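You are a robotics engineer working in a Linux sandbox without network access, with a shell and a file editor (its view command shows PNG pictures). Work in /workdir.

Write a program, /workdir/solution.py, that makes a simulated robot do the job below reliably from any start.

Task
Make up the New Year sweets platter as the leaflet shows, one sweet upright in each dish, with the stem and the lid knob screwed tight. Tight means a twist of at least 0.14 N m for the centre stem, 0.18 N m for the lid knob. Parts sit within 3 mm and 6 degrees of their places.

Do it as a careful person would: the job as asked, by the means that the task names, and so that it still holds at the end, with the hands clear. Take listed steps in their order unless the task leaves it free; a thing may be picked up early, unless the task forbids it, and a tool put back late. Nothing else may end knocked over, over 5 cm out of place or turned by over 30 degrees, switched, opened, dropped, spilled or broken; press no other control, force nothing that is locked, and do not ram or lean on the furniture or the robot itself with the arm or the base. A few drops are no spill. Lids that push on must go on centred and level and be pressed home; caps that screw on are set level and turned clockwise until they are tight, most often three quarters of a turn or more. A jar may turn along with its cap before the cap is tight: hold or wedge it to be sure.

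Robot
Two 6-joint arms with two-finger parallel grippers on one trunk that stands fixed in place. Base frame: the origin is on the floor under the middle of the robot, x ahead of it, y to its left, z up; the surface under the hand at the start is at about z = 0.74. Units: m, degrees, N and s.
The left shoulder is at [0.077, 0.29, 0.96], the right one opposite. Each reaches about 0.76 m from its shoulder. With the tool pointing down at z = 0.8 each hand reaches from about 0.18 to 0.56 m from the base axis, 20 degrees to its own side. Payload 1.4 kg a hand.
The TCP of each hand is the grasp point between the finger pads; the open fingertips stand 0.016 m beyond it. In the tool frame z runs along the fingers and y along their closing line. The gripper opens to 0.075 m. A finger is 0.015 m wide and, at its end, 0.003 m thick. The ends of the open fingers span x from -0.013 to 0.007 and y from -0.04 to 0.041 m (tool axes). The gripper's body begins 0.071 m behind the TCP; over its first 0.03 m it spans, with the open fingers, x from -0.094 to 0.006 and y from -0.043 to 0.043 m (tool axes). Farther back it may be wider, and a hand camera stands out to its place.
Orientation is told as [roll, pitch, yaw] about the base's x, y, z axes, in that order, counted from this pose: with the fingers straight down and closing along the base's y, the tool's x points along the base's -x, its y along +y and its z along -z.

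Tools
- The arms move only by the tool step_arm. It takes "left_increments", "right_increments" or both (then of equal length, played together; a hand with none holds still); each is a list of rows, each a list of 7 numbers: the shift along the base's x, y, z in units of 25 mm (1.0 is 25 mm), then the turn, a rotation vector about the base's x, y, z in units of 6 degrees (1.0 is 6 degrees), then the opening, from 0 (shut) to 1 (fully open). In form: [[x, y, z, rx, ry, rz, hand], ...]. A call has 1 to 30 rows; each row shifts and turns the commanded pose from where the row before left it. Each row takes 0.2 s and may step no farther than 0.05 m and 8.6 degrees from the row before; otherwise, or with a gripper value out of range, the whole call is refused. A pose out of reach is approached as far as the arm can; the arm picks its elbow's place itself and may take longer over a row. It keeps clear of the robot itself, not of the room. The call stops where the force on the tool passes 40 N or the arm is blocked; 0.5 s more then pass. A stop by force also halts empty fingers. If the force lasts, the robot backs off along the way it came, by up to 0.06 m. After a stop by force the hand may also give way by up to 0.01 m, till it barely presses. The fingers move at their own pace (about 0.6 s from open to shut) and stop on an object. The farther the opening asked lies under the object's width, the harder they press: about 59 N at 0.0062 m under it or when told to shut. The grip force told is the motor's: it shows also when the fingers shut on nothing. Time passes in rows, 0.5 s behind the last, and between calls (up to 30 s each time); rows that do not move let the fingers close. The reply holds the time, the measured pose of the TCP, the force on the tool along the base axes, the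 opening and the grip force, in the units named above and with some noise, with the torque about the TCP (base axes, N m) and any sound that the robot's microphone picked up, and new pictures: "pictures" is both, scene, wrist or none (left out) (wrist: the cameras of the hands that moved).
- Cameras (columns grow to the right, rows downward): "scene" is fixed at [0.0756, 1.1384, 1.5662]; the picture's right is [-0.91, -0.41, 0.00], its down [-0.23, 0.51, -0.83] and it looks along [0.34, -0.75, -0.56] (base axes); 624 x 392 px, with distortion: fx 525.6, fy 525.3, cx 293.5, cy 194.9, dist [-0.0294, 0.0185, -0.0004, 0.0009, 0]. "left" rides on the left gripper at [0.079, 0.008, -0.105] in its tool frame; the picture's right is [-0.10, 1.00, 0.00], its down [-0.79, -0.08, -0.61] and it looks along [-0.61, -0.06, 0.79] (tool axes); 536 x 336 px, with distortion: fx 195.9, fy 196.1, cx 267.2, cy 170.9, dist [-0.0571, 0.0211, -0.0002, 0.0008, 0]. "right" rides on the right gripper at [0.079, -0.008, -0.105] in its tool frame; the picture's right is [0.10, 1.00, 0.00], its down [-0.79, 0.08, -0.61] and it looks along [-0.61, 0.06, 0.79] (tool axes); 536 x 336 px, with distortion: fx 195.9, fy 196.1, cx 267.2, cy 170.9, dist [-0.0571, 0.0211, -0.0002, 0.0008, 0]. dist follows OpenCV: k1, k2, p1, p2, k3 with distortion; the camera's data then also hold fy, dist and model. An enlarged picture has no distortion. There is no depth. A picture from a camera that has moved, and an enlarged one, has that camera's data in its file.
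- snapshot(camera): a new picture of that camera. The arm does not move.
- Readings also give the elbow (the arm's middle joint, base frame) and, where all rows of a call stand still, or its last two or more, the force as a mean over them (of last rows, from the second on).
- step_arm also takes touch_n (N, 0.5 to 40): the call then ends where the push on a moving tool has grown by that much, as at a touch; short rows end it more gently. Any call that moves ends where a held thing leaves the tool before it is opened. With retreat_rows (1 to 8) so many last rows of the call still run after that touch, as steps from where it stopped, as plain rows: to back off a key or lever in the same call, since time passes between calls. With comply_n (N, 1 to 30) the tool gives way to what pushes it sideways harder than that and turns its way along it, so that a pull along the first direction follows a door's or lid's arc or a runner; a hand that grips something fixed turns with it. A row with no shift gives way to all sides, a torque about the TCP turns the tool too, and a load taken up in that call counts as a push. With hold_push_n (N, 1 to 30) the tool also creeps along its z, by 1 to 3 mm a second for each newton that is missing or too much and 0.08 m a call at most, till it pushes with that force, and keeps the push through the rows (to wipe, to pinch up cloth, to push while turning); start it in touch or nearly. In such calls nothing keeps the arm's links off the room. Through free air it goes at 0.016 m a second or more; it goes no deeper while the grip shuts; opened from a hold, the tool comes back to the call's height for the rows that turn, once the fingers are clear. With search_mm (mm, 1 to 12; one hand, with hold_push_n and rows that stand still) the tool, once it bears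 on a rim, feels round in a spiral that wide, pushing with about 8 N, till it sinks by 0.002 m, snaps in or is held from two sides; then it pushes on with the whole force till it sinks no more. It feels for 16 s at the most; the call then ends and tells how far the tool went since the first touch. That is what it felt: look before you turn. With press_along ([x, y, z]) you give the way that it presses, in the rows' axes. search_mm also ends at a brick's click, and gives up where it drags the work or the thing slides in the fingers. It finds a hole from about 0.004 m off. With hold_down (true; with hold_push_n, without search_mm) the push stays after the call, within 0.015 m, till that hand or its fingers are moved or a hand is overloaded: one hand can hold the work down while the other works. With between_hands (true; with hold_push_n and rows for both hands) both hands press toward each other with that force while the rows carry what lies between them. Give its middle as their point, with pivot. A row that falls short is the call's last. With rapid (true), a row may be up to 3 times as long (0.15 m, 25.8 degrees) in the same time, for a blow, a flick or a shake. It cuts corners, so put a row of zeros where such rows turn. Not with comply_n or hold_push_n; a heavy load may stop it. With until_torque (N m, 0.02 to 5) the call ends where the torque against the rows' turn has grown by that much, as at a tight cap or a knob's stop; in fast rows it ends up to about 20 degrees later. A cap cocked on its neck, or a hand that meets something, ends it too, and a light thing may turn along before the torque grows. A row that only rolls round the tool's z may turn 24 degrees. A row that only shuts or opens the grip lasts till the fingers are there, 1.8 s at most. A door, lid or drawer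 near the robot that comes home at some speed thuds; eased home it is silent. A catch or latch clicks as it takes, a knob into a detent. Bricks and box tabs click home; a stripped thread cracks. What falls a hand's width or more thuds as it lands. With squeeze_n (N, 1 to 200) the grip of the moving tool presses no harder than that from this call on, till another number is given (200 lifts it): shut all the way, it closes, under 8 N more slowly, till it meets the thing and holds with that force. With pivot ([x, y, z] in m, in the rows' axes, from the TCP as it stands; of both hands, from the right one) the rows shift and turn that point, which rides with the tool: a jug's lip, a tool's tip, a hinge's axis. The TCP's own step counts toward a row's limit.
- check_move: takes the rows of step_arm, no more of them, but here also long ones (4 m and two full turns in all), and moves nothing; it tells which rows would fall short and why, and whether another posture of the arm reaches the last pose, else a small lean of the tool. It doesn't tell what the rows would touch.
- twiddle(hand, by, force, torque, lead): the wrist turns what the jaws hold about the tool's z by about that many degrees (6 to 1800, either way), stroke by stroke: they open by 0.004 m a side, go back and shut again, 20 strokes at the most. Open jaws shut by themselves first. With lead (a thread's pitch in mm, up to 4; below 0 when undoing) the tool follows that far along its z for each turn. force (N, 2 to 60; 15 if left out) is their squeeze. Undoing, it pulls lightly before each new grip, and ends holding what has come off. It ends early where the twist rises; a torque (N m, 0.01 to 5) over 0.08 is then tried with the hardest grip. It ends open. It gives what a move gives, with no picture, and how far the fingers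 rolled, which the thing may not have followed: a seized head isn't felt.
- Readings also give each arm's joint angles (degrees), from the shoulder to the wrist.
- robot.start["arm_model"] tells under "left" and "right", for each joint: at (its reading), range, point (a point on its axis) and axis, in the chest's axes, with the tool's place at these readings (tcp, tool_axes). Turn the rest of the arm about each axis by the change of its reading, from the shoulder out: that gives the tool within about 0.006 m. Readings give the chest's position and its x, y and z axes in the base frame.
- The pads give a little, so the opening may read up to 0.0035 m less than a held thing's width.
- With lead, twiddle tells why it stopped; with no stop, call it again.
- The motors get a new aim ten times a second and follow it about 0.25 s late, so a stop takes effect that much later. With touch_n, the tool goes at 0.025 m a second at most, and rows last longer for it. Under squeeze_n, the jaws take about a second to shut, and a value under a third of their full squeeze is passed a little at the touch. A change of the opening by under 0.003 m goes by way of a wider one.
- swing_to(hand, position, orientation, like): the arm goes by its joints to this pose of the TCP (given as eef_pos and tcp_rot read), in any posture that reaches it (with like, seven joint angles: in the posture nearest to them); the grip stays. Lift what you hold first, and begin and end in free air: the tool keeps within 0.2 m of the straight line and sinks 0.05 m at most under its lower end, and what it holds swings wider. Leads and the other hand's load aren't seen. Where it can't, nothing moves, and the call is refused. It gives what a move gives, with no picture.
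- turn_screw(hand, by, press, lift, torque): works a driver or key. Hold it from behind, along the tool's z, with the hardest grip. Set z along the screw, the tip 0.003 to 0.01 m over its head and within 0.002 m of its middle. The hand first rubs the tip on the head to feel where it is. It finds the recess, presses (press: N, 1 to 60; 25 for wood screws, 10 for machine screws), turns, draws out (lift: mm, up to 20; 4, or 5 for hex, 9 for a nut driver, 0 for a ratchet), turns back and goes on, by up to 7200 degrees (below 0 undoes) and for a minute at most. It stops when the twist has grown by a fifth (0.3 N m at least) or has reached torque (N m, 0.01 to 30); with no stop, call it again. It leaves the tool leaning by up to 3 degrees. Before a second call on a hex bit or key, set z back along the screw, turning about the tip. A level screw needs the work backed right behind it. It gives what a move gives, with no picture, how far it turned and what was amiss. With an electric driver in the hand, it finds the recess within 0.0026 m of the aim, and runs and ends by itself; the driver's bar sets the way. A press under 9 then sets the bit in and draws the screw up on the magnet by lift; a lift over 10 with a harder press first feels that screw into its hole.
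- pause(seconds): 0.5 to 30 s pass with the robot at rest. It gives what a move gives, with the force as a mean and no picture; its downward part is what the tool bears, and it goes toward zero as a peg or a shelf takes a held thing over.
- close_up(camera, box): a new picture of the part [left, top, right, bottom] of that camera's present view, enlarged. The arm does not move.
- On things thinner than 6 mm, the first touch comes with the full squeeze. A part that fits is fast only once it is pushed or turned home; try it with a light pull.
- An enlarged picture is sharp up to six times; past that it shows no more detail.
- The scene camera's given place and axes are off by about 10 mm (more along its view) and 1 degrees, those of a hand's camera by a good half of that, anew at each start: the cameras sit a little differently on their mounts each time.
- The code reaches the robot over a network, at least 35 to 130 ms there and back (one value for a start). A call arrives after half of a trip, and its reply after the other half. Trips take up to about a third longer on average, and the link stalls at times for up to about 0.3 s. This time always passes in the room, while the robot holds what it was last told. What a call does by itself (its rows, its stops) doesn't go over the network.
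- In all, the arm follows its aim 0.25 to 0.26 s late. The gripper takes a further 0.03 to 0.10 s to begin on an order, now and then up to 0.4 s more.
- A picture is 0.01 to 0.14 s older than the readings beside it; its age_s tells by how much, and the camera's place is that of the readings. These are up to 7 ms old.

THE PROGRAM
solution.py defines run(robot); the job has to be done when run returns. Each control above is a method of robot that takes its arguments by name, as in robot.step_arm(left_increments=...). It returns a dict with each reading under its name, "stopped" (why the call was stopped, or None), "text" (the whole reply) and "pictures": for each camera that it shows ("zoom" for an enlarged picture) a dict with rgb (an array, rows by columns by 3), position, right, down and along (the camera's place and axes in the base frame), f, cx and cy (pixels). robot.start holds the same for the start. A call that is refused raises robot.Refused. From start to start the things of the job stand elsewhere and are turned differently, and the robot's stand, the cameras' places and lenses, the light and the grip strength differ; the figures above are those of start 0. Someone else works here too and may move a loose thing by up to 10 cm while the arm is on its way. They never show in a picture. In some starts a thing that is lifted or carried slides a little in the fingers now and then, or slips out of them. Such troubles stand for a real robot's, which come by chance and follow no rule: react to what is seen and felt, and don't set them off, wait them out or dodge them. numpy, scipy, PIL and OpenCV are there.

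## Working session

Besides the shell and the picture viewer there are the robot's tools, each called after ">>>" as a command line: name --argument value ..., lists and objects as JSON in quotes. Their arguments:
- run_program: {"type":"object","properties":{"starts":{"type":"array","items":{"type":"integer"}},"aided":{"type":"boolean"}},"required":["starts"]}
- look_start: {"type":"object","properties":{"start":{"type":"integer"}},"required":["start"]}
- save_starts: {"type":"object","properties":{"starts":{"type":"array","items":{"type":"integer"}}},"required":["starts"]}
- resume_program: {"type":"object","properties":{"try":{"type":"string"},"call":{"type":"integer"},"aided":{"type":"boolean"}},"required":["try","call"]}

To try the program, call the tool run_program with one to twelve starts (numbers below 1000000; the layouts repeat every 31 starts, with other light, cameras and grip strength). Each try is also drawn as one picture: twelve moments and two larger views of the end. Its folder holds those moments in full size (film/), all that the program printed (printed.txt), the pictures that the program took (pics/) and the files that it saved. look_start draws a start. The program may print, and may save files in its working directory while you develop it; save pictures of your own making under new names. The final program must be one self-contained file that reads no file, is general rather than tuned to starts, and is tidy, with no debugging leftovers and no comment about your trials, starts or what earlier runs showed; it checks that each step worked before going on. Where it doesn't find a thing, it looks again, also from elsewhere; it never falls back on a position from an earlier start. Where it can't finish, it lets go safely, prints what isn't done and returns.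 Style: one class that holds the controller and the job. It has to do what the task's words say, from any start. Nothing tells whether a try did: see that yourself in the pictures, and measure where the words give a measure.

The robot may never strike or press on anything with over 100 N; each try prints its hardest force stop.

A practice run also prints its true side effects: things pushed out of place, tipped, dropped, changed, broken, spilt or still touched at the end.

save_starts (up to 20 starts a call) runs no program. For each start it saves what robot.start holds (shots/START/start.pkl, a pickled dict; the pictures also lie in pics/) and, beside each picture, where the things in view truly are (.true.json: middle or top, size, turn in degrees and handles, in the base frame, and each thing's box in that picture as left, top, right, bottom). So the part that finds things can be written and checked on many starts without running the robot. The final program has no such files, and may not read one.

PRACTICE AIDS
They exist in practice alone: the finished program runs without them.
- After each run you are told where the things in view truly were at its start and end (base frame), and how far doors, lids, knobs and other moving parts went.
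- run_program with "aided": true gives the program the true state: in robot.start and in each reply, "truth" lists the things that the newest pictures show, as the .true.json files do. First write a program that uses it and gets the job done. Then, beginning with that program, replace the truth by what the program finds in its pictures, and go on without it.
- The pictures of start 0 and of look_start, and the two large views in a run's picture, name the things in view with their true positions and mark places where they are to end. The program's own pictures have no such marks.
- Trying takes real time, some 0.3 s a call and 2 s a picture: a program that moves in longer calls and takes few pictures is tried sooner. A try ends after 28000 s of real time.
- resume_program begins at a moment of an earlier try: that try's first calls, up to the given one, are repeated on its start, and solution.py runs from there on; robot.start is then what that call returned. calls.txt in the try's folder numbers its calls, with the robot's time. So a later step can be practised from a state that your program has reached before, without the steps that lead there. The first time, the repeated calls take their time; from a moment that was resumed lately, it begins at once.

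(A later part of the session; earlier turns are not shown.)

```bash
cd /workdir && sed -n 1,400p src/e_job.py
```

```text
# ---------------------------------------------------------------- the job

ORDER = ("stem", "cream", "green", "jelly", "ingot", "lid", "knob")
TWISTS = dict(stem=0.40, knob=0.44)  # as read, which includes some 0.15 N m of the wrist's friction
HOVER, STROKE = 0.05, 50 * DEG
PLATTER_HANDY = np.array([0.41, 0.03])
STIFFNESS = np.array([80, 80, 80, 10, 10, 10])
# For the left hand: x, y, height over the table, yaw, tilt. The right hand mirrors them.
PARKING = (0.25, 0.335, 0.22, 10, 10)
LOOKOUTS = [(0.30, 0.14, 0.23, -10, 10), (0.42, 0.08, 0.16, -75, 10), (0.44, 0.12, 0.16, 20, 25),
            (0.45, 0.22, 0.18, -30, 40), (0.48, 0.33, 0.20, 15, 35), (0.34, 0.34, 0.20, 55, 15),
            (0.46, 0.30, 0.15, -70, 0), (0.30, 0.30, 0.16, -15, -5)]
LEAST_MATCH = dict(platter=0.4, cream=0.5, green=0.5, jelly=0.5, ingot=0.35, stem=0.35, lid=0.35, knob=0.35)


class Job:
    """Raises RuntimeError for a mishap that another try may mend, LookupError where none can."""

    def __init__(self, robot):
        self.robot, self.arms, self.seats = robot, {}, seats()
        for side in SIDES:
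            T, picture = read_pose(robot.start, side), robot.start["pictures"][side]
            self.arms[side] = SimpleNamespace(
                side=side, aim=T, q=read_joints(robot.start, side), play=np.zeros(6), boost=np.full((6, 2), 1.4),
                opening=0.075, width=0.075, twist=0.0, thing=None, held=None, move=None, parked=False,
                errors=ERROR_MEANS.copy(), expected=ERROR_MEANS.copy(), doubt=np.diag(ERROR_SPREADS ** 2),
                mount=inverse(T) @ camera_pose(picture), lens=lens_of(picture))
        self.things = [SimpleNamespace(number=number, kind=kind, T=None, lost=True, seated=None, done=False, tight=False)
                       for number, kind in enumerate(k for k in KINDS for _ in range(KINDS[k].count))]
        self.platter, self.table, self.room = self.things[0], None, np.full(MAP_SIZE, TABLE, np.float32)
        self.note(robot.start)

    # ------------------------------------------------------------ moving an arm

    def note(self, reply):
        for side, arm in self.arms.items():
            q = read_joints(reply, side)
            arm.play = np.clip(arm.play - (q - arm.q), -PLAY, PLAY)
            arm.q, arm.width, arm.twist = q, reply[side + "_grip_width"], reply[side + "_ft_torque"][2]

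    def bent(self, arm, q):
        return q + arm.play + GIVE * gravity_torques(arm.side, q)

    def tool(self, arm):
        return true_tool(arm.side, self.bent(arm, arm.q), arm.errors)

    def send(self, arm, aims, may_stop=False, **options):
        """Gives the arm these joint aims in turn. Tells why it stopped, if it may and did."""
        rows, poses = [], [arm.aim]
        for q in aims:
            step = step_between(poses[-1], forward(arm.side, q))
            parts = int(max(np.linalg.norm(step[:3]) / 0.049, np.linalg.norm(step[3:]) / (8.5 * DEG))) + 1
            for _ in range(parts):
                poses.append(moved(poses[-1], step / parts))
                rows.append([*(step / parts / np.repeat([0.025, 6 * DEG], 3)).tolist(), float(arm.opening / 0.075)])
        for k in range(0, len(rows), 30):
            reply = self.robot.step_arm(**{arm.side + "_increments": rows[k:k + 30]}, **options)
            self.note(reply)
            arm.aim = read_pose(reply, arm.side) if reply["stopped"] else poses[min(k + 30, len(rows))]
            if reply["stopped"] and not may_stop:
                raise RuntimeError(reply["stopped"])
            if reply["stopped"]:
                return reply["stopped"]

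    def leading(self, arm, path):
        """Aims that lead the joints along a path by as much as their friction holds them back."""
        return [q + friction_lag(arm.side, q) * np.clip((q - before) * len(path) / (0.25 * DEG), -1, 1)
                for before, q in zip([arm.q] + path, path)]

    def follow(self, arm, path, free=True):
        """Takes the joints along a path. What a move through free air misses is made up for in later ones."""
        aims = self.leading(arm, path)
        self.send(arm, aims + [aims[-1]] * 2 + [path[-1]])
        miss = step_between(arm.aim, forward(arm.side, arm.q))
        if free and np.linalg.norm(miss[:3]) < 0.012:
            arm.aim = moved(arm.aim, 0.35 * miss)

    def glide(self, arm, T, pace=0.012, free=True):
        start = self.tool(arm)
        step = step_between(start, T)
        count = int(max(np.linalg.norm(step[:3]) / pace, np.linalg.norm(step[3:]) / (6 * DEG))) + 1
        self.follow(arm, [readings_for(arm.side, moved(start, step * (k + 1) / count), arm.errors)
                          for k in range(count)], free)

    def travel(self, arm, T):
        """Goes to T, as low as the hand and its load can pass over everything, with the other arm out of the way."""
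        for other in self.arms.values():
            if other is not arm and not other.parked:
                self.park(other)
        self.cross(arm, T)
        arm.parked = False

    def cross(self, arm, T):
        points = hand_points(max(arm.opening, arm.width))
        if arm.thing:
            points = np.vstack([points, apply(arm.held, body_points(arm.thing.kind))])
        start, ground = self.tool(arm), self.ground(0.02)
        way = sweep(arm.side, start, T)
        level = max(P[2, 3] + 0.02 - clearance(ground, apply(P, points)) for P in way)
        way = [raised(P, max(0, level - P[2, 3])) for P in way]
        up, down = (np.arange(0.015, P[2, 3] - Q[2, 3], 0.02) for P, Q in ((way[0], start), (way[-1], T)))
        way = [raised(start, h) for h in up] + way + [raised(T, h) for h in down[::-1]] + [T]
        self.follow(arm, [readings_for(arm.side, P, arm.errors) for P in way])

    def posture(self, arm, x, y, height, yaw, tilt):
        s = SIDES[arm.side]
        return pose([x, s * y, TABLE + height], tool_axes(s * yaw * DEG, tilt * DEG))

    def park(self, arm):
        self.cross(arm, self.posture(arm, *PARKING))
        arm.parked = True

    def grip(self, arm, opening, squeeze=None):
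        self.send(arm, [arm.q])
        arm.opening = opening
        row = [0.0] * 6 + [float(opening / 0.075)]
        self.note(self.robot.step_arm(**{arm.side + "_increments": [row, row]}, **({"squeeze_n": squeeze} if squeeze else {})))

    def joint_rates(self, arm, point):
        return jacobian(arm.side, arm.q + arm.errors[:6], point - arm.errors[12:15])

    def trim(self, arm, point, goal, within, landing=False):
        """Brings a point of the tool over goal by small kicks of the wrist, which stick least.
        For a landing it allows for the arc on which the shoulder will then lower the point."""
        for _ in range(10):
            here = apply(self.tool(arm), point)
            J = self.joint_rates(arm, here)
            miss = (goal - here)[:2] - landing * J[:2, 1] / J[2, 1] * (goal - here)[2]
            if np.linalg.norm(miss) < within:
                return
            change, before = np.r_[0, 0, 0, np.linalg.solve(J[:2, 3:5], miss), 0], arm.q
            change *= np.abs(change) * np.linalg.norm(J[:2], axis=0) > within / 2
            change, way = np.clip(change, -1.5 * DEG, 1.5 * DEG), (np.arange(6), np.int32(change > 0))
            kick = np.sign(change) * arm.boost[way] * friction_lag(arm.side, arm.q) + 2.5 * change
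            self.send(arm, [arm.q + kick, arm.q + change])
            share = (arm.q - before) * change / np.maximum(change ** 2, 1e-12)
            arm.boost[way] = np.clip(arm.boost[way] + (change != 0) * np.clip(0.3 * (0.9 - share), -0.3, 0.25), 0.8, 2.6)

    def nod(self, arm, point, z):
        """Takes a point of the tool to the height z, or onto what lies between, by the shoulder alone."""
        here, shoulder = apply(self.tool(arm), point), np.eye(6)[1]
        turn, lag = (z - here[2]) / self.joint_rates(arm, here)[2, 1], friction_lag(arm.side, arm.q)
        self.send(arm, [arm.q + shoulder * (np.sign(turn) * lag + turn * share) for share in (0.2, 0.4, 0.6, 0.8, 1, 1)])

    def wrist_path(self, arm, poses):
        """Joint angles that turn the tool through these poses while the shoulder and the elbow stand still."""
        q, path, joints = arm.q.copy(), [], [0, 3, 4, 5]
        weight = 1 / np.array([0.0003, 0.0003, 0.003, 1.5 * DEG, 1.5 * DEG, DEG])
        for T in poses:
            for _ in range(3):
                now = true_tool(arm.side, q + GIVE * gravity_torques(arm.side, q), arm.errors)
                J = jacobian(arm.side, q + arm.errors[:6], now[:3, 3] - arm.errors[12:15])[:, joints]
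                q[joints] += np.linalg.lstsq(J * weight[:, None], step_between(now, T) * weight, rcond=None)[0]
            path.append(q.copy())
        return path

    # ------------------------------------------------------------ seeing

    def resting(self, but=None):
        held = [arm.thing for arm in self.arms.values()]
        return [t for t in self.things if not t.lost and not any(t is h for h in held + [but])]

    def ground(self, margin, but=None):
        return np.maximum(self.room, height_map(self.resting(but), margin))

    def set_camera(self, view):
        view.tool = true_tool(view.arm.side, view.bent, view.arm.errors)
        view.T = view.tool @ moved(view.arm.mount, view.arm.errors[6:12])

    def view_of(self, arm, picture):
        view = SimpleNamespace(
            arm=arm, image=cv2.GaussianBlur(np.float32(picture["rgb"]), (0, 0), 0.6),
            bent=self.bent(arm, joints_at(arm.side, camera_pose(picture) @ inverse(arm.mount))), **lens_of(picture))
        self.set_camera(view)
        view.free = beside_hand(view, view.tool, arm.width)
        return view

    def look(self, arm, around=None):
        """A picture from the arm's camera: the whole of it, or enlarged round these points."""
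        if around is None:
            return self.view_of(arm, self.robot.snapshot(camera=arm.side)["pictures"][arm.side])
        whole = SimpleNamespace(T=self.tool(arm) @ moved(arm.mount, arm.errors[6:12]), **arm.lens)
        pixels = project(whole, around)
        box = np.r_[np.clip(pixels.min(0) - 12, 0, whole.size - 60), np.clip(pixels.max(0) + 12, 60, whole.size)]
        return self.view_of(arm, self.robot.close_up(camera=arm.side, box=box.astype(int).tolist())["pictures"]["zoom"])

    def parts(self, thing):
        dishes = [(t.kind, t.seated) for t in self.things if t.kind in DISHES and t.done]
        return alone(thing.kind) + (dishes if thing is self.platter else [])

    def cover(self, view, but):
        """For each pixel, the height of the top of the other things that lie there."""
        bodies = [apply(t.T, body_points(t.kind)) for t in self.resting(but) if t.kind not in ("platter", "lid")]
        if view.arm.thing and view.arm.thing is not but and view.arm.thing.kind != "lid":
            bodies.append(apply(view.tool @ view.arm.held, body_points(view.arm.thing.kind)))
        cover = np.zeros(view.image.shape[:2], np.float32)
        for points in sorted(bodies, key=lambda p: p[:, 2].max()):
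            if ((points - view.T[:3, 3]) @ view.T[:3, 2]).min() > 0.03:
                paint(view, cover, points, float(points[:, 2].max()), 1)
        return cover

    def measure(self, view, thing, T, spread, reach, turns=(0,)):
        """The fit of a thing within about reach of T, or None if the picture doesn't show it there."""
        parts = self.parts(thing)
        if sample(view.free, project(view, apply(T, body_points(thing.kind)))[None]).mean() < 0.25:
            return None
        cover = self.cover(view, thing)
        best = fit(view, parts, T, spread, 0.003, cover)
        if best.match < 0.8:
            best = max(best, fit_nearby(view, parts, T, turns, reach, spread, cover) or best, key=lambda f: f.match)
        return best if best.match > LEAST_MATCH[thing.kind] and best.shown > 0.25 else None

    def sightings(self, view, reach, farthest):
        """Sightings of the things that stand on the table itself."""
        self.set_camera(view)
        found = []
        for thing in self.resting():
            if thing.T[2, 3] == TABLE and np.linalg.norm(thing.T[:3, 3] - view.T[:3, 3]) < farthest:
                lean = 0.001 if thing.kind in SMALL else 0.02
                turns = [a + b for a in ((0, 120, 240) if thing.kind in DISHES else (0,))
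                         for b in ((-10, 0, 10) if KINDS[thing.kind].folds < 24 else (0,))]
                fitted = self.measure(view, thing, thing.T, [0.006] * 3 + [lean, lean, yaw_spread(thing.kind)],
                                      reach, np.array(turns) * DEG)
                found += [sighting(view, thing, fitted)] if fitted else []
        return found

    def adjust(self, sightings, keep):
        """Solves for the arms' errors and the places of the things on the table that suit these sightings best."""
        slots = {side: np.arange(17) + 17 * k for k, side in enumerate(self.arms)}
        things = {s.thing.number: s.thing for s in sightings}
        slots.update({number: np.arange(3) + 34 + 3 * k for k, number in enumerate(things)})
        for tolerance in (1e4, 300, 30, 12, 12):
            H, b = np.eye(34 + 3 * len(things)) * 10, np.zeros(34 + 3 * len(things))
            for side, arm in self.arms.items():
                H[np.ix_(slots[side], slots[side])] = np.linalg.inv(arm.doubt)
                b[slots[side]] = np.linalg.solve(arm.doubt, arm.expected - arm.errors)
            for s in sightings:
                self.set_camera(s.view)
                arm, seen, axes = s.view.arm, s.view.T @ s.T, np.kron(np.eye(2), s.view.T[:3, :3])
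                miss, weight = step_between(seen, s.thing.T), axes @ s.weight @ axes.T
                weight /= 1 + miss @ weight @ miss / tolerance
                J = np.hstack([sensitivity(arm.side, s.view.bent, arm.errors, arm.mount, s.thing.T[:3, 3]), -np.eye(6)[:, [0, 1, 5]]])
                at = np.r_[slots[arm.side], slots[s.thing.number]]
                H[np.ix_(at, at)] += J.T @ weight @ J
                b[at] += J.T @ weight @ miss
            step = np.linalg.solve(H, b)
            for side, arm in self.arms.items():
                arm.errors = arm.errors + step[slots[side]]
            for number, thing in things.items():
                x, y, yaw = step[slots[number]]
                thing.T = standing(thing.T[:2, 3] + [x, y], heading(thing.T) + yaw * (KINDS[thing.kind].folds < 24))
        for side, arm in self.arms.items() if keep else ():
            arm.expected, arm.doubt = arm.errors, np.linalg.inv(H)[np.ix_(slots[side], slots[side])]
        for thing in self.things:
            thing.T = thing.T if thing.seated is None else self.platter.T @ thing.seated

    def refresh(self, view, reach=0.012):
        """Updates what this picture shows of the things on the table and of the arm's errors. Tells what was seen."""
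        view.arm.doubt = view.arm.doubt + np.diag(ERROR_DRIFTS ** 2)
        found = self.sightings(view, reach, 0.36)
        self.adjust(found, keep=True)
        self.set_camera(view)
        return {s.thing.number for s in found}

    def check_fingers(self, arm):
        """Finds the camera's seat on the hand from the outline of the open fingers."""
        view = self.look(arm, apply(self.tool(arm), np.vstack(finger_lumps(0.075, 2))))
        view.free = np.pad(np.ones(np.subtract(view.free.shape, 4), np.float32), 2)
        fingers = alone("fingers")
        guesses = [pose(view.tool[:3, 3] + d * view.T[:3, 2], view.tool[:3, :3]) for d in (-0.012, 0, 0.012)]
        fitted = max((fit(view, fingers, T, [0.008] * 3 + [0.012] * 3, 0.007) for T in guesses), key=lambda f: f.match)
        if fitted.match > 0.5:
            J = sensitivity(arm.side, view.bent, arm.errors, arm.mount, fitted.T[:3, 3]) * (np.arange(17) // 6 == 1)
            noise = np.linalg.inv(fitted.information + np.eye(6)) + np.diag(np.square([0.0005] * 3 + [0.01] * 3))
            gain = arm.doubt @ J.T @ np.linalg.inv(J @ arm.doubt @ J.T + noise)
            arm.expected = arm.errors = arm.errors + gain @ step_between(fitted.T, view.tool)
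            arm.doubt = arm.doubt - gain @ J @ arm.doubt

    def platter_in(self, view, near, reach):
        """The platter's fit, from a guess that may be well off, also in height."""
        parts = self.parts(self.platter)
        guesses = [moved(near, np.array([0, 0, z, 0, 0, a * DEG])) for z in (-0.02, 0, 0.02) for a in (-15, 0, 15)]
        T, _ = search(view, parts, guesses, reach, 0.003)
        for slack in (0.008, 0.003):
            fitted = fit(view, parts, T, [0.02] * 3 + [0.08, 0.08, 0.2], slack)
            T = fitted.T
        return fitted if fitted.match > 0.5 and fitted.shown > 0.35 else None

    def survey(self):
        """Looks the table over with both hands, which also tells their errors."""
        views = []
        for arm in self.arms.values():
            for k, lookout in enumerate(LOOKOUTS):
                self.travel(arm, self.posture(arm, *lookout))
                if k in (0, 5):
                    self.check_fingers(arm)
                views.append(self.look(arm))
        self.make_out(views)
        for thing in self.things:
            self.find(thing)
        feet = np.vstack([apply(t.T, body_points(t.kind)) for t in self.things])
        self.table = cv2.convexHull(np.float32(feet[:, :2]))
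        return True

    def make_out(self, views):
        """Finds the platter in the views, then by its help the rest, and from all of it the arms' errors."""
        found = []
        for view in views:
            self.set_camera(view)
            fits = [self.platter_in(view, pose(place), 0.05) for place in patches(view, "platter")[:1]]
            found += [(view, f) for f in fits if f and abs(heading(f.T)) < 30 * DEG]
        if not found:
            raise LookupError("no platter in sight")
        self.platter.T, self.platter.lost = standing(np.median([f.T[:2, 3] for _, f in found], axis=0)), False
        self.adjust([sighting(view, self.platter, f) for view, f in found], keep=False)
        self.room = leaflet_room(self.leaflet_in(views))
        seen = [(kind, f) for view in views for kind in ORDER for f in candidates(view, kind, self.room)]
        votes = [sum(g.match ** 8 for other, g in seen if other == kind and apart(f.T, g.T) < 0.015
                     and abs(wrapped(heading(f.T) - heading(g.T), 2 * np.pi / KINDS[kind].folds)) < 20 * DEG)
                 + 0.1 * f.match for kind, f in seen]
        for k in np.argsort(votes)[::-1]:
            kind, f = seen[k]
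            missing = [t for t in self.things if t.kind == kind and t.lost]
            if missing and votes[k] > 0.25 and all(apart(f.T, t.T) > 0.02 + 0.5 * (KINDS[kind].radius + KINDS[t.kind].radius)
                                                   for t in self.resting()):
                missing[0].T, missing[0].lost = standing(f.T[:2, 3], heading(f.T)), False
        for reach, keep in ((0.012, False), (0.004, True)):
            self.adjust([s for view in views for s in self.sightings(view, reach, 0.5)], keep)
        self.room = leaflet_room(self.leaflet_in(views))

    def leaflet_in(self, views):
        """The place of the leaflet's foot, which lies behind the platter."""
        guess, information, pull = standing(self.platter.T[:2, 3] + [0.155, 0]), np.eye(2) / 0.01 ** 2, np.zeros(2)
        for view in views:
            self.set_camera(view)
            f = fit(view, alone("leaflet"), guess, [0.01, 0.01] + [1e-4] * 4, 0.015, self.cover(view, None))
            if f.match > 0.4:
                information, pull = information + f.information[:2, :2], pull + f.information[:2, :2] @ (f.T - guess)[:2, 3]
        return standing(guess[:2, 3] + np.linalg.solve(information, pull))

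    def lookouts(self, near):
        """Arms and poses to look from: first round this place, if there is one, then all over the table."""
        arms = list(self.arms.values())
        if near is not None:
            arms.sort(key=lambda arm: apart(near, pose(arm_base(arm.side))) + 0.08 * arm.parked)
            x, y = near[:2, 3] - arm_base(arms[0].side)[:2]
            for back, height, turn in ((0.06, 0.14, 0), (0.03, 0.16, 50), (0.03, 0.16, -50), (0.14, 0.2, 0)):
                swing, out = np.arctan2(y, x), np.clip(np.hypot(x, y) - back, 0.2, 0.5)
                place = arm_base(arms[0].side)[:2] + out * rz(swing)[:2, 0]
                yield arms[0], pose([*place, TABLE + height], tool_axes(swing + turn * DEG, (out - 0.2) * 100 * DEG))
        for arm, lookout in product(arms, LOOKOUTS):
            yield arm, self.posture(arm, *lookout)

    def find(self, thing):
        """Looks for a thing, if it is lost, from one place after another."""
        for arm, T in self.lookouts(thing.T) if thing.lost else ():
            arm.opening = arm.opening if arm.thing else 0.075
            self.travel(arm, T)
            view = self.look(arm)
            self.refresh(view)
            if self.recognise(view, thing):
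                return
        if thing.lost:
            raise LookupError(f"a {KINDS[thing.kind].name} is not to be found")

    def recognise(self, view, thing):
        if thing is self.platter:
            fits = [f for f in [self.platter_in(view, thing.T, 0.12)] if f]
        else:
            peers = [t for t in self.resting() if (t.kind in SMALL) == (thing.kind in SMALL) and t is not self.platter]
            fits = [f for f in candidates(view, thing.kind, self.room) if f.match > 0.72
                    and all(apart(f.T, t.T) > 0.03 for t in peers)]
        if fits:
            T = max(fits, key=lambda f: f.match).T
            aloft = thing is not self.platter and apart(T, self.platter.T) < PLATTER_RADIUS
            thing.T, thing.lost = raised(standing(T[:2, 3], heading(T)), aloft * (FLOOR + 0.002)), False
        return not thing.lost

    def lose(self, thing, why):
        thing.lost = True
        raise RuntimeError(f"the {KINDS[thing.kind].name} {why}")

    # ------------------------------------------------------------ planning

    def strain(self, arm, T, hand, ground, rise=HOVER):
        """How awkward it is to come down to this tool pose; inf if it is out of reach or the hand won't fit."""
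        room, elbow = np.inf, np.inf
        for P in (T, raised(T, rise)):
            q = rough_readings(arm.side, P, arm.errors)
            room, elbow = min(room, joint_room(q)), min(elbow, q[2])
            if room < 4 * DEG:
                return np.inf
        if clearance(ground, apply(T, hand)) < 0.001:
            return np.inf
        return max(0, 55 - elbow / DEG) / 25 + max(0, 15 - room / DEG) / 10

    def stances(self, kind, T, ground, leaving, among=None):
        """For each arm and grasp that can take a thing at T (or leave it there): the strain, and T turned to suit."""
        folds, found = 1 if kind == "platter" else KINDS[kind].folds, {}
        turned = [T @ pose(R=rz(2 * np.pi * k / folds)) for k in range(folds)]
```

```bash
cd /workdir && sed -n 400,770p src/e_job.py
```

```text
        turned = [T @ pose(R=rz(2 * np.pi * k / folds)) for k in range(folds)]
        rise = 0.085 if kind == "lid" and leaving else HOVER
        for side, number in product(self.arms, range(len(GRASPS[kind]))) if among is None else among:
            grasp = GRASPS[kind][number]
            if apart(T, pose(arm_base(side))) < 0.85:
                strains = [self.strain(self.arms[side], P @ grasp.tool, grasp.hands[leaving], ground, rise)
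                           + 0.1 * abs(wrapped(heading(P @ grasp.tool @ pose(R=DOWN)) - bearing(side, P))) for P in turned]
                if min(strains) < np.inf:
                    found[side, number] = min(strains) + grasp.drawback / 2, turned[np.argmin(strains)]
        return found

    def joined(self, thing, takes, leaves, seat=None):
        """The easiest move that takes a thing in one of these ways and leaves it in one of those, if there is any."""
        moves = [SimpleNamespace(strain=takes[key][0] + leaves[key][0], arm=self.arms[key[0]], thing=thing, seat=seat,
                                 grasp=GRASPS[thing.kind][key[1]], source=takes[key][1], goal=leaves[key][1])
                 for key in takes if key in leaves]
        return min(moves, key=lambda move: move.strain, default=None)

    def free_spots(self, thing, near, ground):
        """Well-spread places for a thing where the table is known to be and to be bare, the nearest first."""
        radius, spots = KINDS[thing.kind].radius, []
        bare = cv2.distanceTransform(np.uint8(ground < TABLE + 0.001), cv2.DIST_L2, 5) * CELL
        grid = np.mgrid[0.24:0.62:0.015, -0.5:0.55:0.015].reshape(2, -1).T
        for xy in grid[np.argsort(np.linalg.norm(grid - near, axis=1))]:
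            if (bare[tuple(cells(xy))] > radius + 0.015 and cv2.pointPolygonTest(self.table, tuple(xy), True) > 0.6 * radius
                    and all(np.linalg.norm(xy - other) > 0.05 for other in spots)):
                spots.append(xy)
        return spots[:14]

    def next_move(self, things):
        """The next move of one of these things: onto a seat or, where no grasp does that, to a spot on the way."""
        kind = things[0].kind
        astray = [t for t in things if apart(t.T, self.platter.T) < PLATTER_RADIUS + KINDS[kind].radius / 2][:1]
        things, ground = astray or things, self.ground(0.002, *astray)
        takes = [self.stances(kind, t.T, self.ground(0.003, t), False) for t in things]
        free = [seat for seat in self.seats if seat.kind == kind and not seat.thing]
        leaves = [self.stances(kind, self.platter.T @ seat.T, ground, True) for seat in free]
        direct = [[m for m in (self.joined(t, take, leave, seat) for t, take in zip(things, takes)) if m]
                  for seat, leave in zip(free, leaves)]
        if any(direct):
            return min(min(filter(None, direct), key=len), key=lambda move: move.strain)
        best = np.inf, None
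        for thing, take in zip(things, takes):
            ground = self.ground(0.005, thing)
            turns = {1: range(0, 360, 20), 2: range(0, 180, 30)}.get(KINDS[kind].folds, [0])
            for xy, yaw in product(self.free_spots(thing, self.platter.T[:2, 3] - [0.08, 0], ground) if take else (), turns):
                spot = standing(xy, yaw * DEG)
                there = self.joined(thing, take, self.stances(kind, spot, ground, True, take))
                for leave in leaves if there else ():
                    onward = self.joined(thing, self.stances(kind, spot, ground, False, leave), leave)
                    if onward and there.strain + onward.strain < best[0]:
                        best = there.strain + onward.strain, there
        return best[1]

    # ------------------------------------------------------------ handling

    def approach(self, arm, thing, stance):
        """Comes over a tool pose, given in the thing's frame, and looks at the thing from there."""
        before = thing.T
        self.travel(arm, raised(before @ stance, HOVER))
        self.look_after(self.look(arm), thing)
        if np.abs(step_between(before, thing.T) / np.repeat([0.012, 12 * DEG], 3)).max() > 1:
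            raise RuntimeError(f"the {KINDS[thing.kind].name} has been moved")

    def pick(self, move):
        arm, thing, grasp = move.arm, move.thing, move.grasp
        arm.opening, arm.move, thing.T = grasp.openings[0], move, move.source
        self.approach(arm, thing, grasp.tool)
        stance, pad = thing.T @ grasp.tool, np.array([0, 0, 0.012])
        self.glide(arm, raised(stance, 0.02))
        self.trim(arm, pad, apply(stance, pad), 0.0015)
        for pace in (0.007, 0.002, 0.002):
            self.glide(arm, stance, pace)
            miss = step_between(stance, self.tool(arm))
            if abs(miss[2]) < 0.002:
                break
        if abs(miss[2]) > 0.004:
            raise RuntimeError(f"the fingers don't get down to the {KINDS[thing.kind].name}")
        self.trim(arm, pad, apply(stance, pad), 0.002)
        self.grip(arm, 0, grasp.squeeze)
        if not -0.0028 < arm.width - grasp.width < 0.0035:
            raise RuntimeError(f"the fingers missed the {KINDS[thing.kind].name}")
        off = apply(inverse(stance), self.tool(arm)[:3, 3]) * [1, 0, 1]
        arm.thing, arm.held = thing, inverse(stance @ pose(off)) @ thing.T

    def look_after(self, view, thing):
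        """Updates a thing's pose from a picture that ought to show it."""
        seen = self.refresh(view)
        if thing.T[2, 3] != TABLE:
            lean = 0.04 if thing.kind in SMALL else 0.1
            fitted = self.measure(view, thing, thing.T, [0.004, 0.004, 0.001 if thing.kind in SMALL else 0.004,
                                                         lean, lean, yaw_spread(thing.kind)], 0.012)
            if fitted:
                thing.T, seen = fitted.T, {thing.number}
        if thing.number not in seen:
            self.lose(thing, "is not where it was")

    def check_hold(self, arm):
        """Measures how the thing sits in the fingers, which leave it free only in their own plane."""
        thing = arm.thing
        view = self.look(arm, apply(self.tool(arm) @ arm.held, 1.15 * body_points(thing.kind)))
        T, leeway = view.tool @ arm.held, 0.003 if thing.kind in SMALL else 0.005
        fitted = self.measure(view, thing, T, [leeway] * 3 + [10 * leeway] * 2 + [yaw_spread(thing.kind) / 3], 0.008)
        if fitted:
            axes = np.kron(np.eye(2), view.tool[:3, :3])
            spread = [0.002, 0.0004, 0.002] if thing.kind not in DISHES else [0.004] * 3
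            prior = axes @ np.diag(np.square(spread + [0.04] * 3)) @ axes.T
            step = prior @ np.linalg.solve(prior + doubt_of(view, thing.kind, fitted), step_between(T, fitted.T))
            arm.held = inverse(view.tool) @ moved(T, step)

    def check_width(self, arm):
        if not -0.0028 < arm.width - arm.move.grasp.width < 0.0035:
            raise RuntimeError(f"the {KINDS[arm.thing.kind].name} has slipped in the fingers")

    def put(self, arm, goal, seat=None):
        """Takes the held thing over its goal, looks at both, and lowers it."""
        thing, place = arm.thing, inverse(self.platter.T) @ goal
        entry, rest = (seat.entry, seat.rest) if seat else (0, 0)
        self.travel(arm, raised(goal, max(entry + 0.018, 0.034)) @ inverse(arm.held))
        self.check_width(arm)
        if seat:
            self.look_after(self.look(arm), self.platter)
            goal = self.platter.T @ place
        self.check_hold(arm)
        goal = goal @ pose([0.001 * bool(seat and thing.kind in DISHES), 0, 0])
        tool, point = goal @ inverse(arm.held), apply(arm.held, KINDS[thing.kind].socket * UP)
        self.glide(arm, raised(tool, entry + 0.006), 0.007)
        self.enter(arm, point, apply(raised(tool, entry), point), min(entry - rest, 0.008), KINDS[thing.kind].leeway)
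        if thing.kind == "lid":
            self.glide(arm, raised(tool, -0.003), 0.004, False)
        self.release(arm, goal)

    def enter(self, arm, point, mouth, depth, leeway):
        """Lowers a point of the held thing at mouth, and on by depth. It goes in if it is less than about leeway
        off. While it lands on a rim, it tries the likeliest place that its landings have not ruled out."""
        offsets = np.mgrid[-0.007:0.0071:0.0002, -0.005:0.0051:0.0002, 0:1].reshape(3, -1).T
        odds = (1 + np.square(offsets / [0.0045, 0.003, 1]).sum(1)) ** -3
        places = mouth + offsets @ rz(heading(self.tool(arm) @ pose(R=DOWN))).T
        for _ in range(int(0.04 / leeway)):
            for _ in range(3):
                if apply(self.tool(arm), point)[2] < mouth[2] + 0.0035:
                    self.nod(arm, point, mouth[2] + 0.006)
            self.trim(arm, point, places[odds.argmax()], 0.7 * leeway if depth else 0.001, True)
            self.nod(arm, point, mouth[2] - depth - 0.003)
            landed = apply(self.tool(arm), point)
            if not depth or landed[2] < mouth[2] - depth / 2:
                return
            odds *= 1 - 0.93 * np.exp(-(np.linalg.norm((places - landed)[:, :2], axis=1) / (1.3 * leeway)) ** 3)
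        raise RuntimeError(f"the {KINDS[arm.thing.kind].name} doesn't go in")

    def release(self, arm, T):
        """Leaves the held thing, which is at about T, and lifts the hand off it."""
        thing = arm.thing
        self.grip(arm, arm.move.grasp.openings[1])
        thing.T, arm.thing = T, None
        self.glide(arm, raised(self.tool(arm), HOVER), 0.008)

    def carry(self, move):
        arm, thing, seat = move.arm, move.thing, move.seat
        place = inverse(self.platter.T) @ move.goal
        self.pick(move)
        self.put(arm, self.platter.T @ place if seat else move.goal, seat)
        if seat:
            self.check_seat(arm, thing, seat, place)

    def check_seat(self, arm, thing, seat, place):
        thing.T = raised(self.platter.T @ place, seat.rest)
        self.look_after(self.look(arm), thing)
        miss = step_between(raised(self.platter.T @ place, seat.rest), thing.T)
        if np.linalg.norm(miss[:2]) > (0.005 if seat.rest else 0.0025) or miss[2] > 0.004 or np.linalg.norm(miss[3:]) > 4 * DEG:
            raise RuntimeError(f"the {KINDS[thing.kind].name} doesn't sit in its place")
        seat.thing, thing.seated, thing.done = thing, place, True

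    def hook(self, thing):
        """Draws a dish that lies out of reach nearer, with the shut fingers inside it."""
        ground, hand, ways = self.ground(0.002), hand_points(0), []
        for arm, tilt, roll, back, aside in product(self.arms.values(), range(20, 56, 5), (0, 70, -70, 90, -90, 105, -105),
                                                    (0, 0.008, 0.016), (0, 0.012, -0.012)):
            yaw = bearing(arm.side, thing.T)
            tip = pose(thing.T[:3, 3] + rz(yaw) @ [-back, aside, 0.013], tool_axes(yaw, tilt * DEG) @ rz(roll * DEG))
            strain = self.strain(arm, tip @ pose([0, 0, -0.016]), hand[hand[:, 2] < -0.035], ground)
            ways.append((strain + tilt / 30 + 30 * (back + abs(aside)), arm, tip @ pose([0, 0, -0.016])))
        strain, arm, stance = min(ways, key=lambda way: way[0])
        if strain == np.inf:
            raise LookupError(f"a {KINDS[thing.kind].name} is out of reach")
        others, here = np.vstack([apply(t.T, body_points(t.kind)) for t in self.resting(thing)]), thing.T[:2, 3]
        pulls = {turn: -0.085 * rz(bearing(arm.side, thing.T) + turn * DEG)[:, 0] for turn in range(-50, 51, 10)}
        pull = pulls[max(pulls, key=lambda turn: min(0.06, distance_to_track(others, here, here + 0.7 * pulls[turn][:2]).min())
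                         - abs(turn) / 5000)]
        arm.opening, stance = 0, inverse(thing.T) @ stance
        self.approach(arm, thing, stance)
        self.glide(arm, thing.T @ stance, 0.007)
        self.glide(arm, pose(pull) @ thing.T @ stance, 0.007, False)
        self.glide(arm, pose(HOVER * UP - 0.2 * pull) @ self.tool(arm), 0.008)
        thing.T, thing.lost = pose(0.7 * pull) @ thing.T, True

    def draw_platter(self):
        """One step toward having the platter where both hands work well on it. Tells whether it is there."""
        platter, start, ways = self.platter, self.platter.T[:2, 3], []
        bodies = [(t, apply(t.T, body_points(t.kind))) for t in self.resting(platter)]
        for xy in np.mgrid[0.38:0.62:0.01, -0.1:0.2:0.01].reshape(2, -1).T:
            if cv2.pointPolygonTest(self.table, tuple(xy), True) > 0.085:
                blocking = [t for t, points in bodies if distance_to_track(points, start, xy).min()
                            < min(PLATTER_RADIUS + 0.012, distance_to_track(points, start, start).min() - 0.002)]
                if all(t.kind in SMALL for t in blocking):
                    ways.append((np.linalg.norm((xy - PLATTER_HANDY) * [1, 0.6]) + 0.008 * len(blocking), xy, blocking))
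        cost, xy, blocking = min(ways, key=lambda way: way[0], default=(np.inf, start, []))
        if np.linalg.norm((start - PLATTER_HANDY) * [1, 0.6]) < cost + 0.025:
            return True
        if blocking:
            track = [SimpleNamespace(kind="lid", T=standing(at)) for at in np.linspace(start, xy, 4)]
            self.set_aside(blocking[0], height_map(track, 0.012))
        else:
            self.drag(standing(xy, heading(platter.T)))
        return False

    def set_aside(self, thing, barred):
        ground = np.maximum(self.ground(0.005, thing), barred)
        take = self.stances(thing.kind, thing.T, self.ground(0.003, thing), False)
        moves = [self.joined(thing, take, self.stances(thing.kind, standing(xy), ground, True, take))
                 for xy in self.free_spots(thing, thing.T[:2, 3], ground)]
        if not any(moves):
            raise LookupError(f"there is no room for a {KINDS[thing.kind].name}")
        self.carry(min(filter(None, moves), key=lambda move: move.strain + 4 * apart(move.source, move.goal)))

    def drag(self, goal):
        """Slides the platter by the part of its rim that goes ahead."""
        platter, ground, ahead = self.platter, self.ground(0.002), unit(goal[:3, 3] - self.platter.T[:3, 3])
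        takes = self.stances("platter", platter.T, ground, False)
        leaves = self.stances("platter", goal, self.ground(0.002, platter), True, takes)
        leaves = {key: (strain - 30 * (goal[:3, :3] @ GRASPS["platter"][key[1]].tool[:3, 3]) @ ahead, T)
                  for key, (strain, T) in leaves.items()}
        move = self.joined(platter, takes, leaves)
        if not move:
            raise LookupError("the platter's rim is out of reach")
        self.pick(move)
        self.glide(move.arm, goal @ inverse(move.arm.held), 0.006, False)
        self.release(move.arm, goal)
        platter.lost = not self.recognise(self.look(move.arm), platter)

    # ------------------------------------------------------------ screwing

    def pressing(self, arm, force):
        """How far the joints' aims must lie beyond them to press down with this force."""
        return -force * self.joint_rates(arm, self.tool(arm)[:3, 3])[2] / STIFFNESS

    def screw_down(self, thing):
        """Turns the stem or the knob clockwise, stroke by stroke, until it is tight."""
        grasp, ground = SCREW_GRASPS[thing.kind], self.ground(0.002, thing)

        def stance(angle):
            return pose(apply(self.platter.T, thing.seated[:3, 3]), rz(bearing(arm.side, self.platter.T) + angle)) @ grasp.tool

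        strains = {}
        for arm in self.arms.values():
            strains[arm.side] = max(self.strain(arm, stance(a), grasp.hands[0], ground) for a in (-STROKE, 0, STROKE))
        arm = self.arms[min(strains, key=strains.get)]
        if strains[arm.side] == np.inf:
            raise LookupError(f"the {KINDS[thing.kind].name} is out of reach")
        arm.opening = grasp.openings[0]
        self.travel(arm, raised(stance(0), HOVER))
        self.look_after(self.look(arm), self.platter)
        back, on = np.linspace(-STROKE, STROKE, 11)[1:], np.linspace(STROKE, -STROKE, 17)[1:]
        for _ in range(24):
            for _ in range(4):
                if abs(self.tool(arm)[2, 3] - stance(0)[2, 3]) > 0.002:
                    self.glide(arm, stance(0), 0.007)
            now = heading(self.tool(arm) @ inverse(stance(0)))
            self.follow(arm, self.wrist_path(arm, [stance(a) for a in back[back > min(now, 0.9 * STROKE)]]), False)
            self.trim(arm, np.zeros(3), stance(STROKE)[:3, 3], 0.0012)
            self.clasp(arm, thing, grasp.squeeze)
            aims = self.leading(arm, self.wrist_path(arm, [stance(a) for a in on]))
            if self.send(arm, aims + self.pressing(arm, 3), True, until_torque=0.13) and self.tighten(arm, thing, stance):
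                break
            self.grip(arm, grasp.openings[1])
        else:
            raise RuntimeError(f"the {KINDS[thing.kind].name} doesn't get tight")
        self.grip(arm, grasp.openings[0])
        self.glide(arm, raised(self.tool(arm), HOVER), 0.008)
        self.look_after(self.look(arm), thing)
        thing.tight = True

    def clasp(self, arm, thing, squeeze):
        self.grip(arm, 0, squeeze)
        if not -0.003 < arm.width - SCREW_GRASPS[thing.kind].width < 0.002:
            raise RuntimeError(f"the fingers missed the {KINDS[thing.kind].name}")

    def tighten(self, arm, thing, stance):
        """Turns on in steps with a hard grip, pressing so that the platter stays. Tells whether it got tight."""
        self.clasp(arm, thing, 50)
        now, turn = heading(self.tool(arm) @ inverse(stance(0))), 0
        path = self.wrist_path(arm, [stance(now - a * DEG) for a in np.arange(0, 36, 0.5)]) + self.pressing(arm, 8)
        while turn < len(path):
            self.send(arm, [path[turn]] * 2)
            if turn and arm.twist > TWISTS[thing.kind]:
                return True
            turn += int(np.clip(16 * (TWISTS[thing.kind] - arm.twist), 0, 5)) + 1
        return False

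    # ------------------------------------------------------------ the whole

    def advance(self, kind):
        """One step toward having all things of this kind in their places. Tells whether they are."""
        things = [t for t in self.things if t.kind == kind]
        waiting = [t for t in things if not t.done]
        if waiting:
            move = self.next_move(waiting)
            if move:
                self.carry(move)
            elif kind in DISHES:
                self.hook(min(waiting, key=lambda t: t.T[0, 3]))
            else:
                raise LookupError(f"no grasp takes the {KINDS[kind].name} to its place")
        elif kind in TWISTS and not things[0].tight:
            self.screw_down(things[0])
        else:
            return True

    def recover(self):
        """Gets the hands empty and clear after a mishap. What they still hold goes back where it came from."""
        for arm in self.arms.values():
            thing = arm.thing
            if thing and thing is not self.platter and arm.width > 0.5 * arm.move.grasp.width:
                self.put(arm, arm.move.source)
            elif not arm.parked:
                self.grip(arm, min(0.075, max(arm.opening, arm.width + 0.012)))
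                if thing:
                    thing.T, thing.lost, arm.thing = standing((self.tool(arm) @ arm.held)[:2, 3]), True, None
                self.glide(arm, raised(self.tool(arm), np.clip(TABLE + 0.14 - self.tool(arm)[2, 3], 0, HOVER)), 0.008)

    def persist(self, step, *arguments):
        """Repeats a step until it tells that it is through, mending mishaps on the way."""
        mishaps, shaken = 0, False
        for _ in range(40):
            try:
                if shaken:
                    self.recover()
                shaken = False
                for thing in self.things if self.table is not None else ():
                    self.find(thing)
                if step(*arguments):
                    return
            except RuntimeError as mishap:
                print(f"Trying again: {mishap}.")
                mishaps, shaken = mishaps + 1, True
                if mishaps > 10:
                    break
        raise LookupError("too many tries failed")

    def work(self):
        try:
            self.persist(self.survey)
            self.persist(self.draw_platter)
            for kind in ORDER:
                self.persist(self.advance, kind)
        except (LookupError, self.robot.Refused) as reason:
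            print(f"Giving up: {reason}.")
        try:
            self.recover()
            for arm in self.arms.values():
                self.park(arm)
        except (RuntimeError, self.robot.Refused) as reason:
            print(f"The hands are not parked: {reason}.")
        undone = [KINDS[t.kind].name for t in self.things[1:] if not t.done or (t.kind in TWISTS and not t.tight)]
        print("Not done: " + ", ".join(undone) + "." if undone else "The platter is made up.")


def run(robot):
    Job(robot).work()
```

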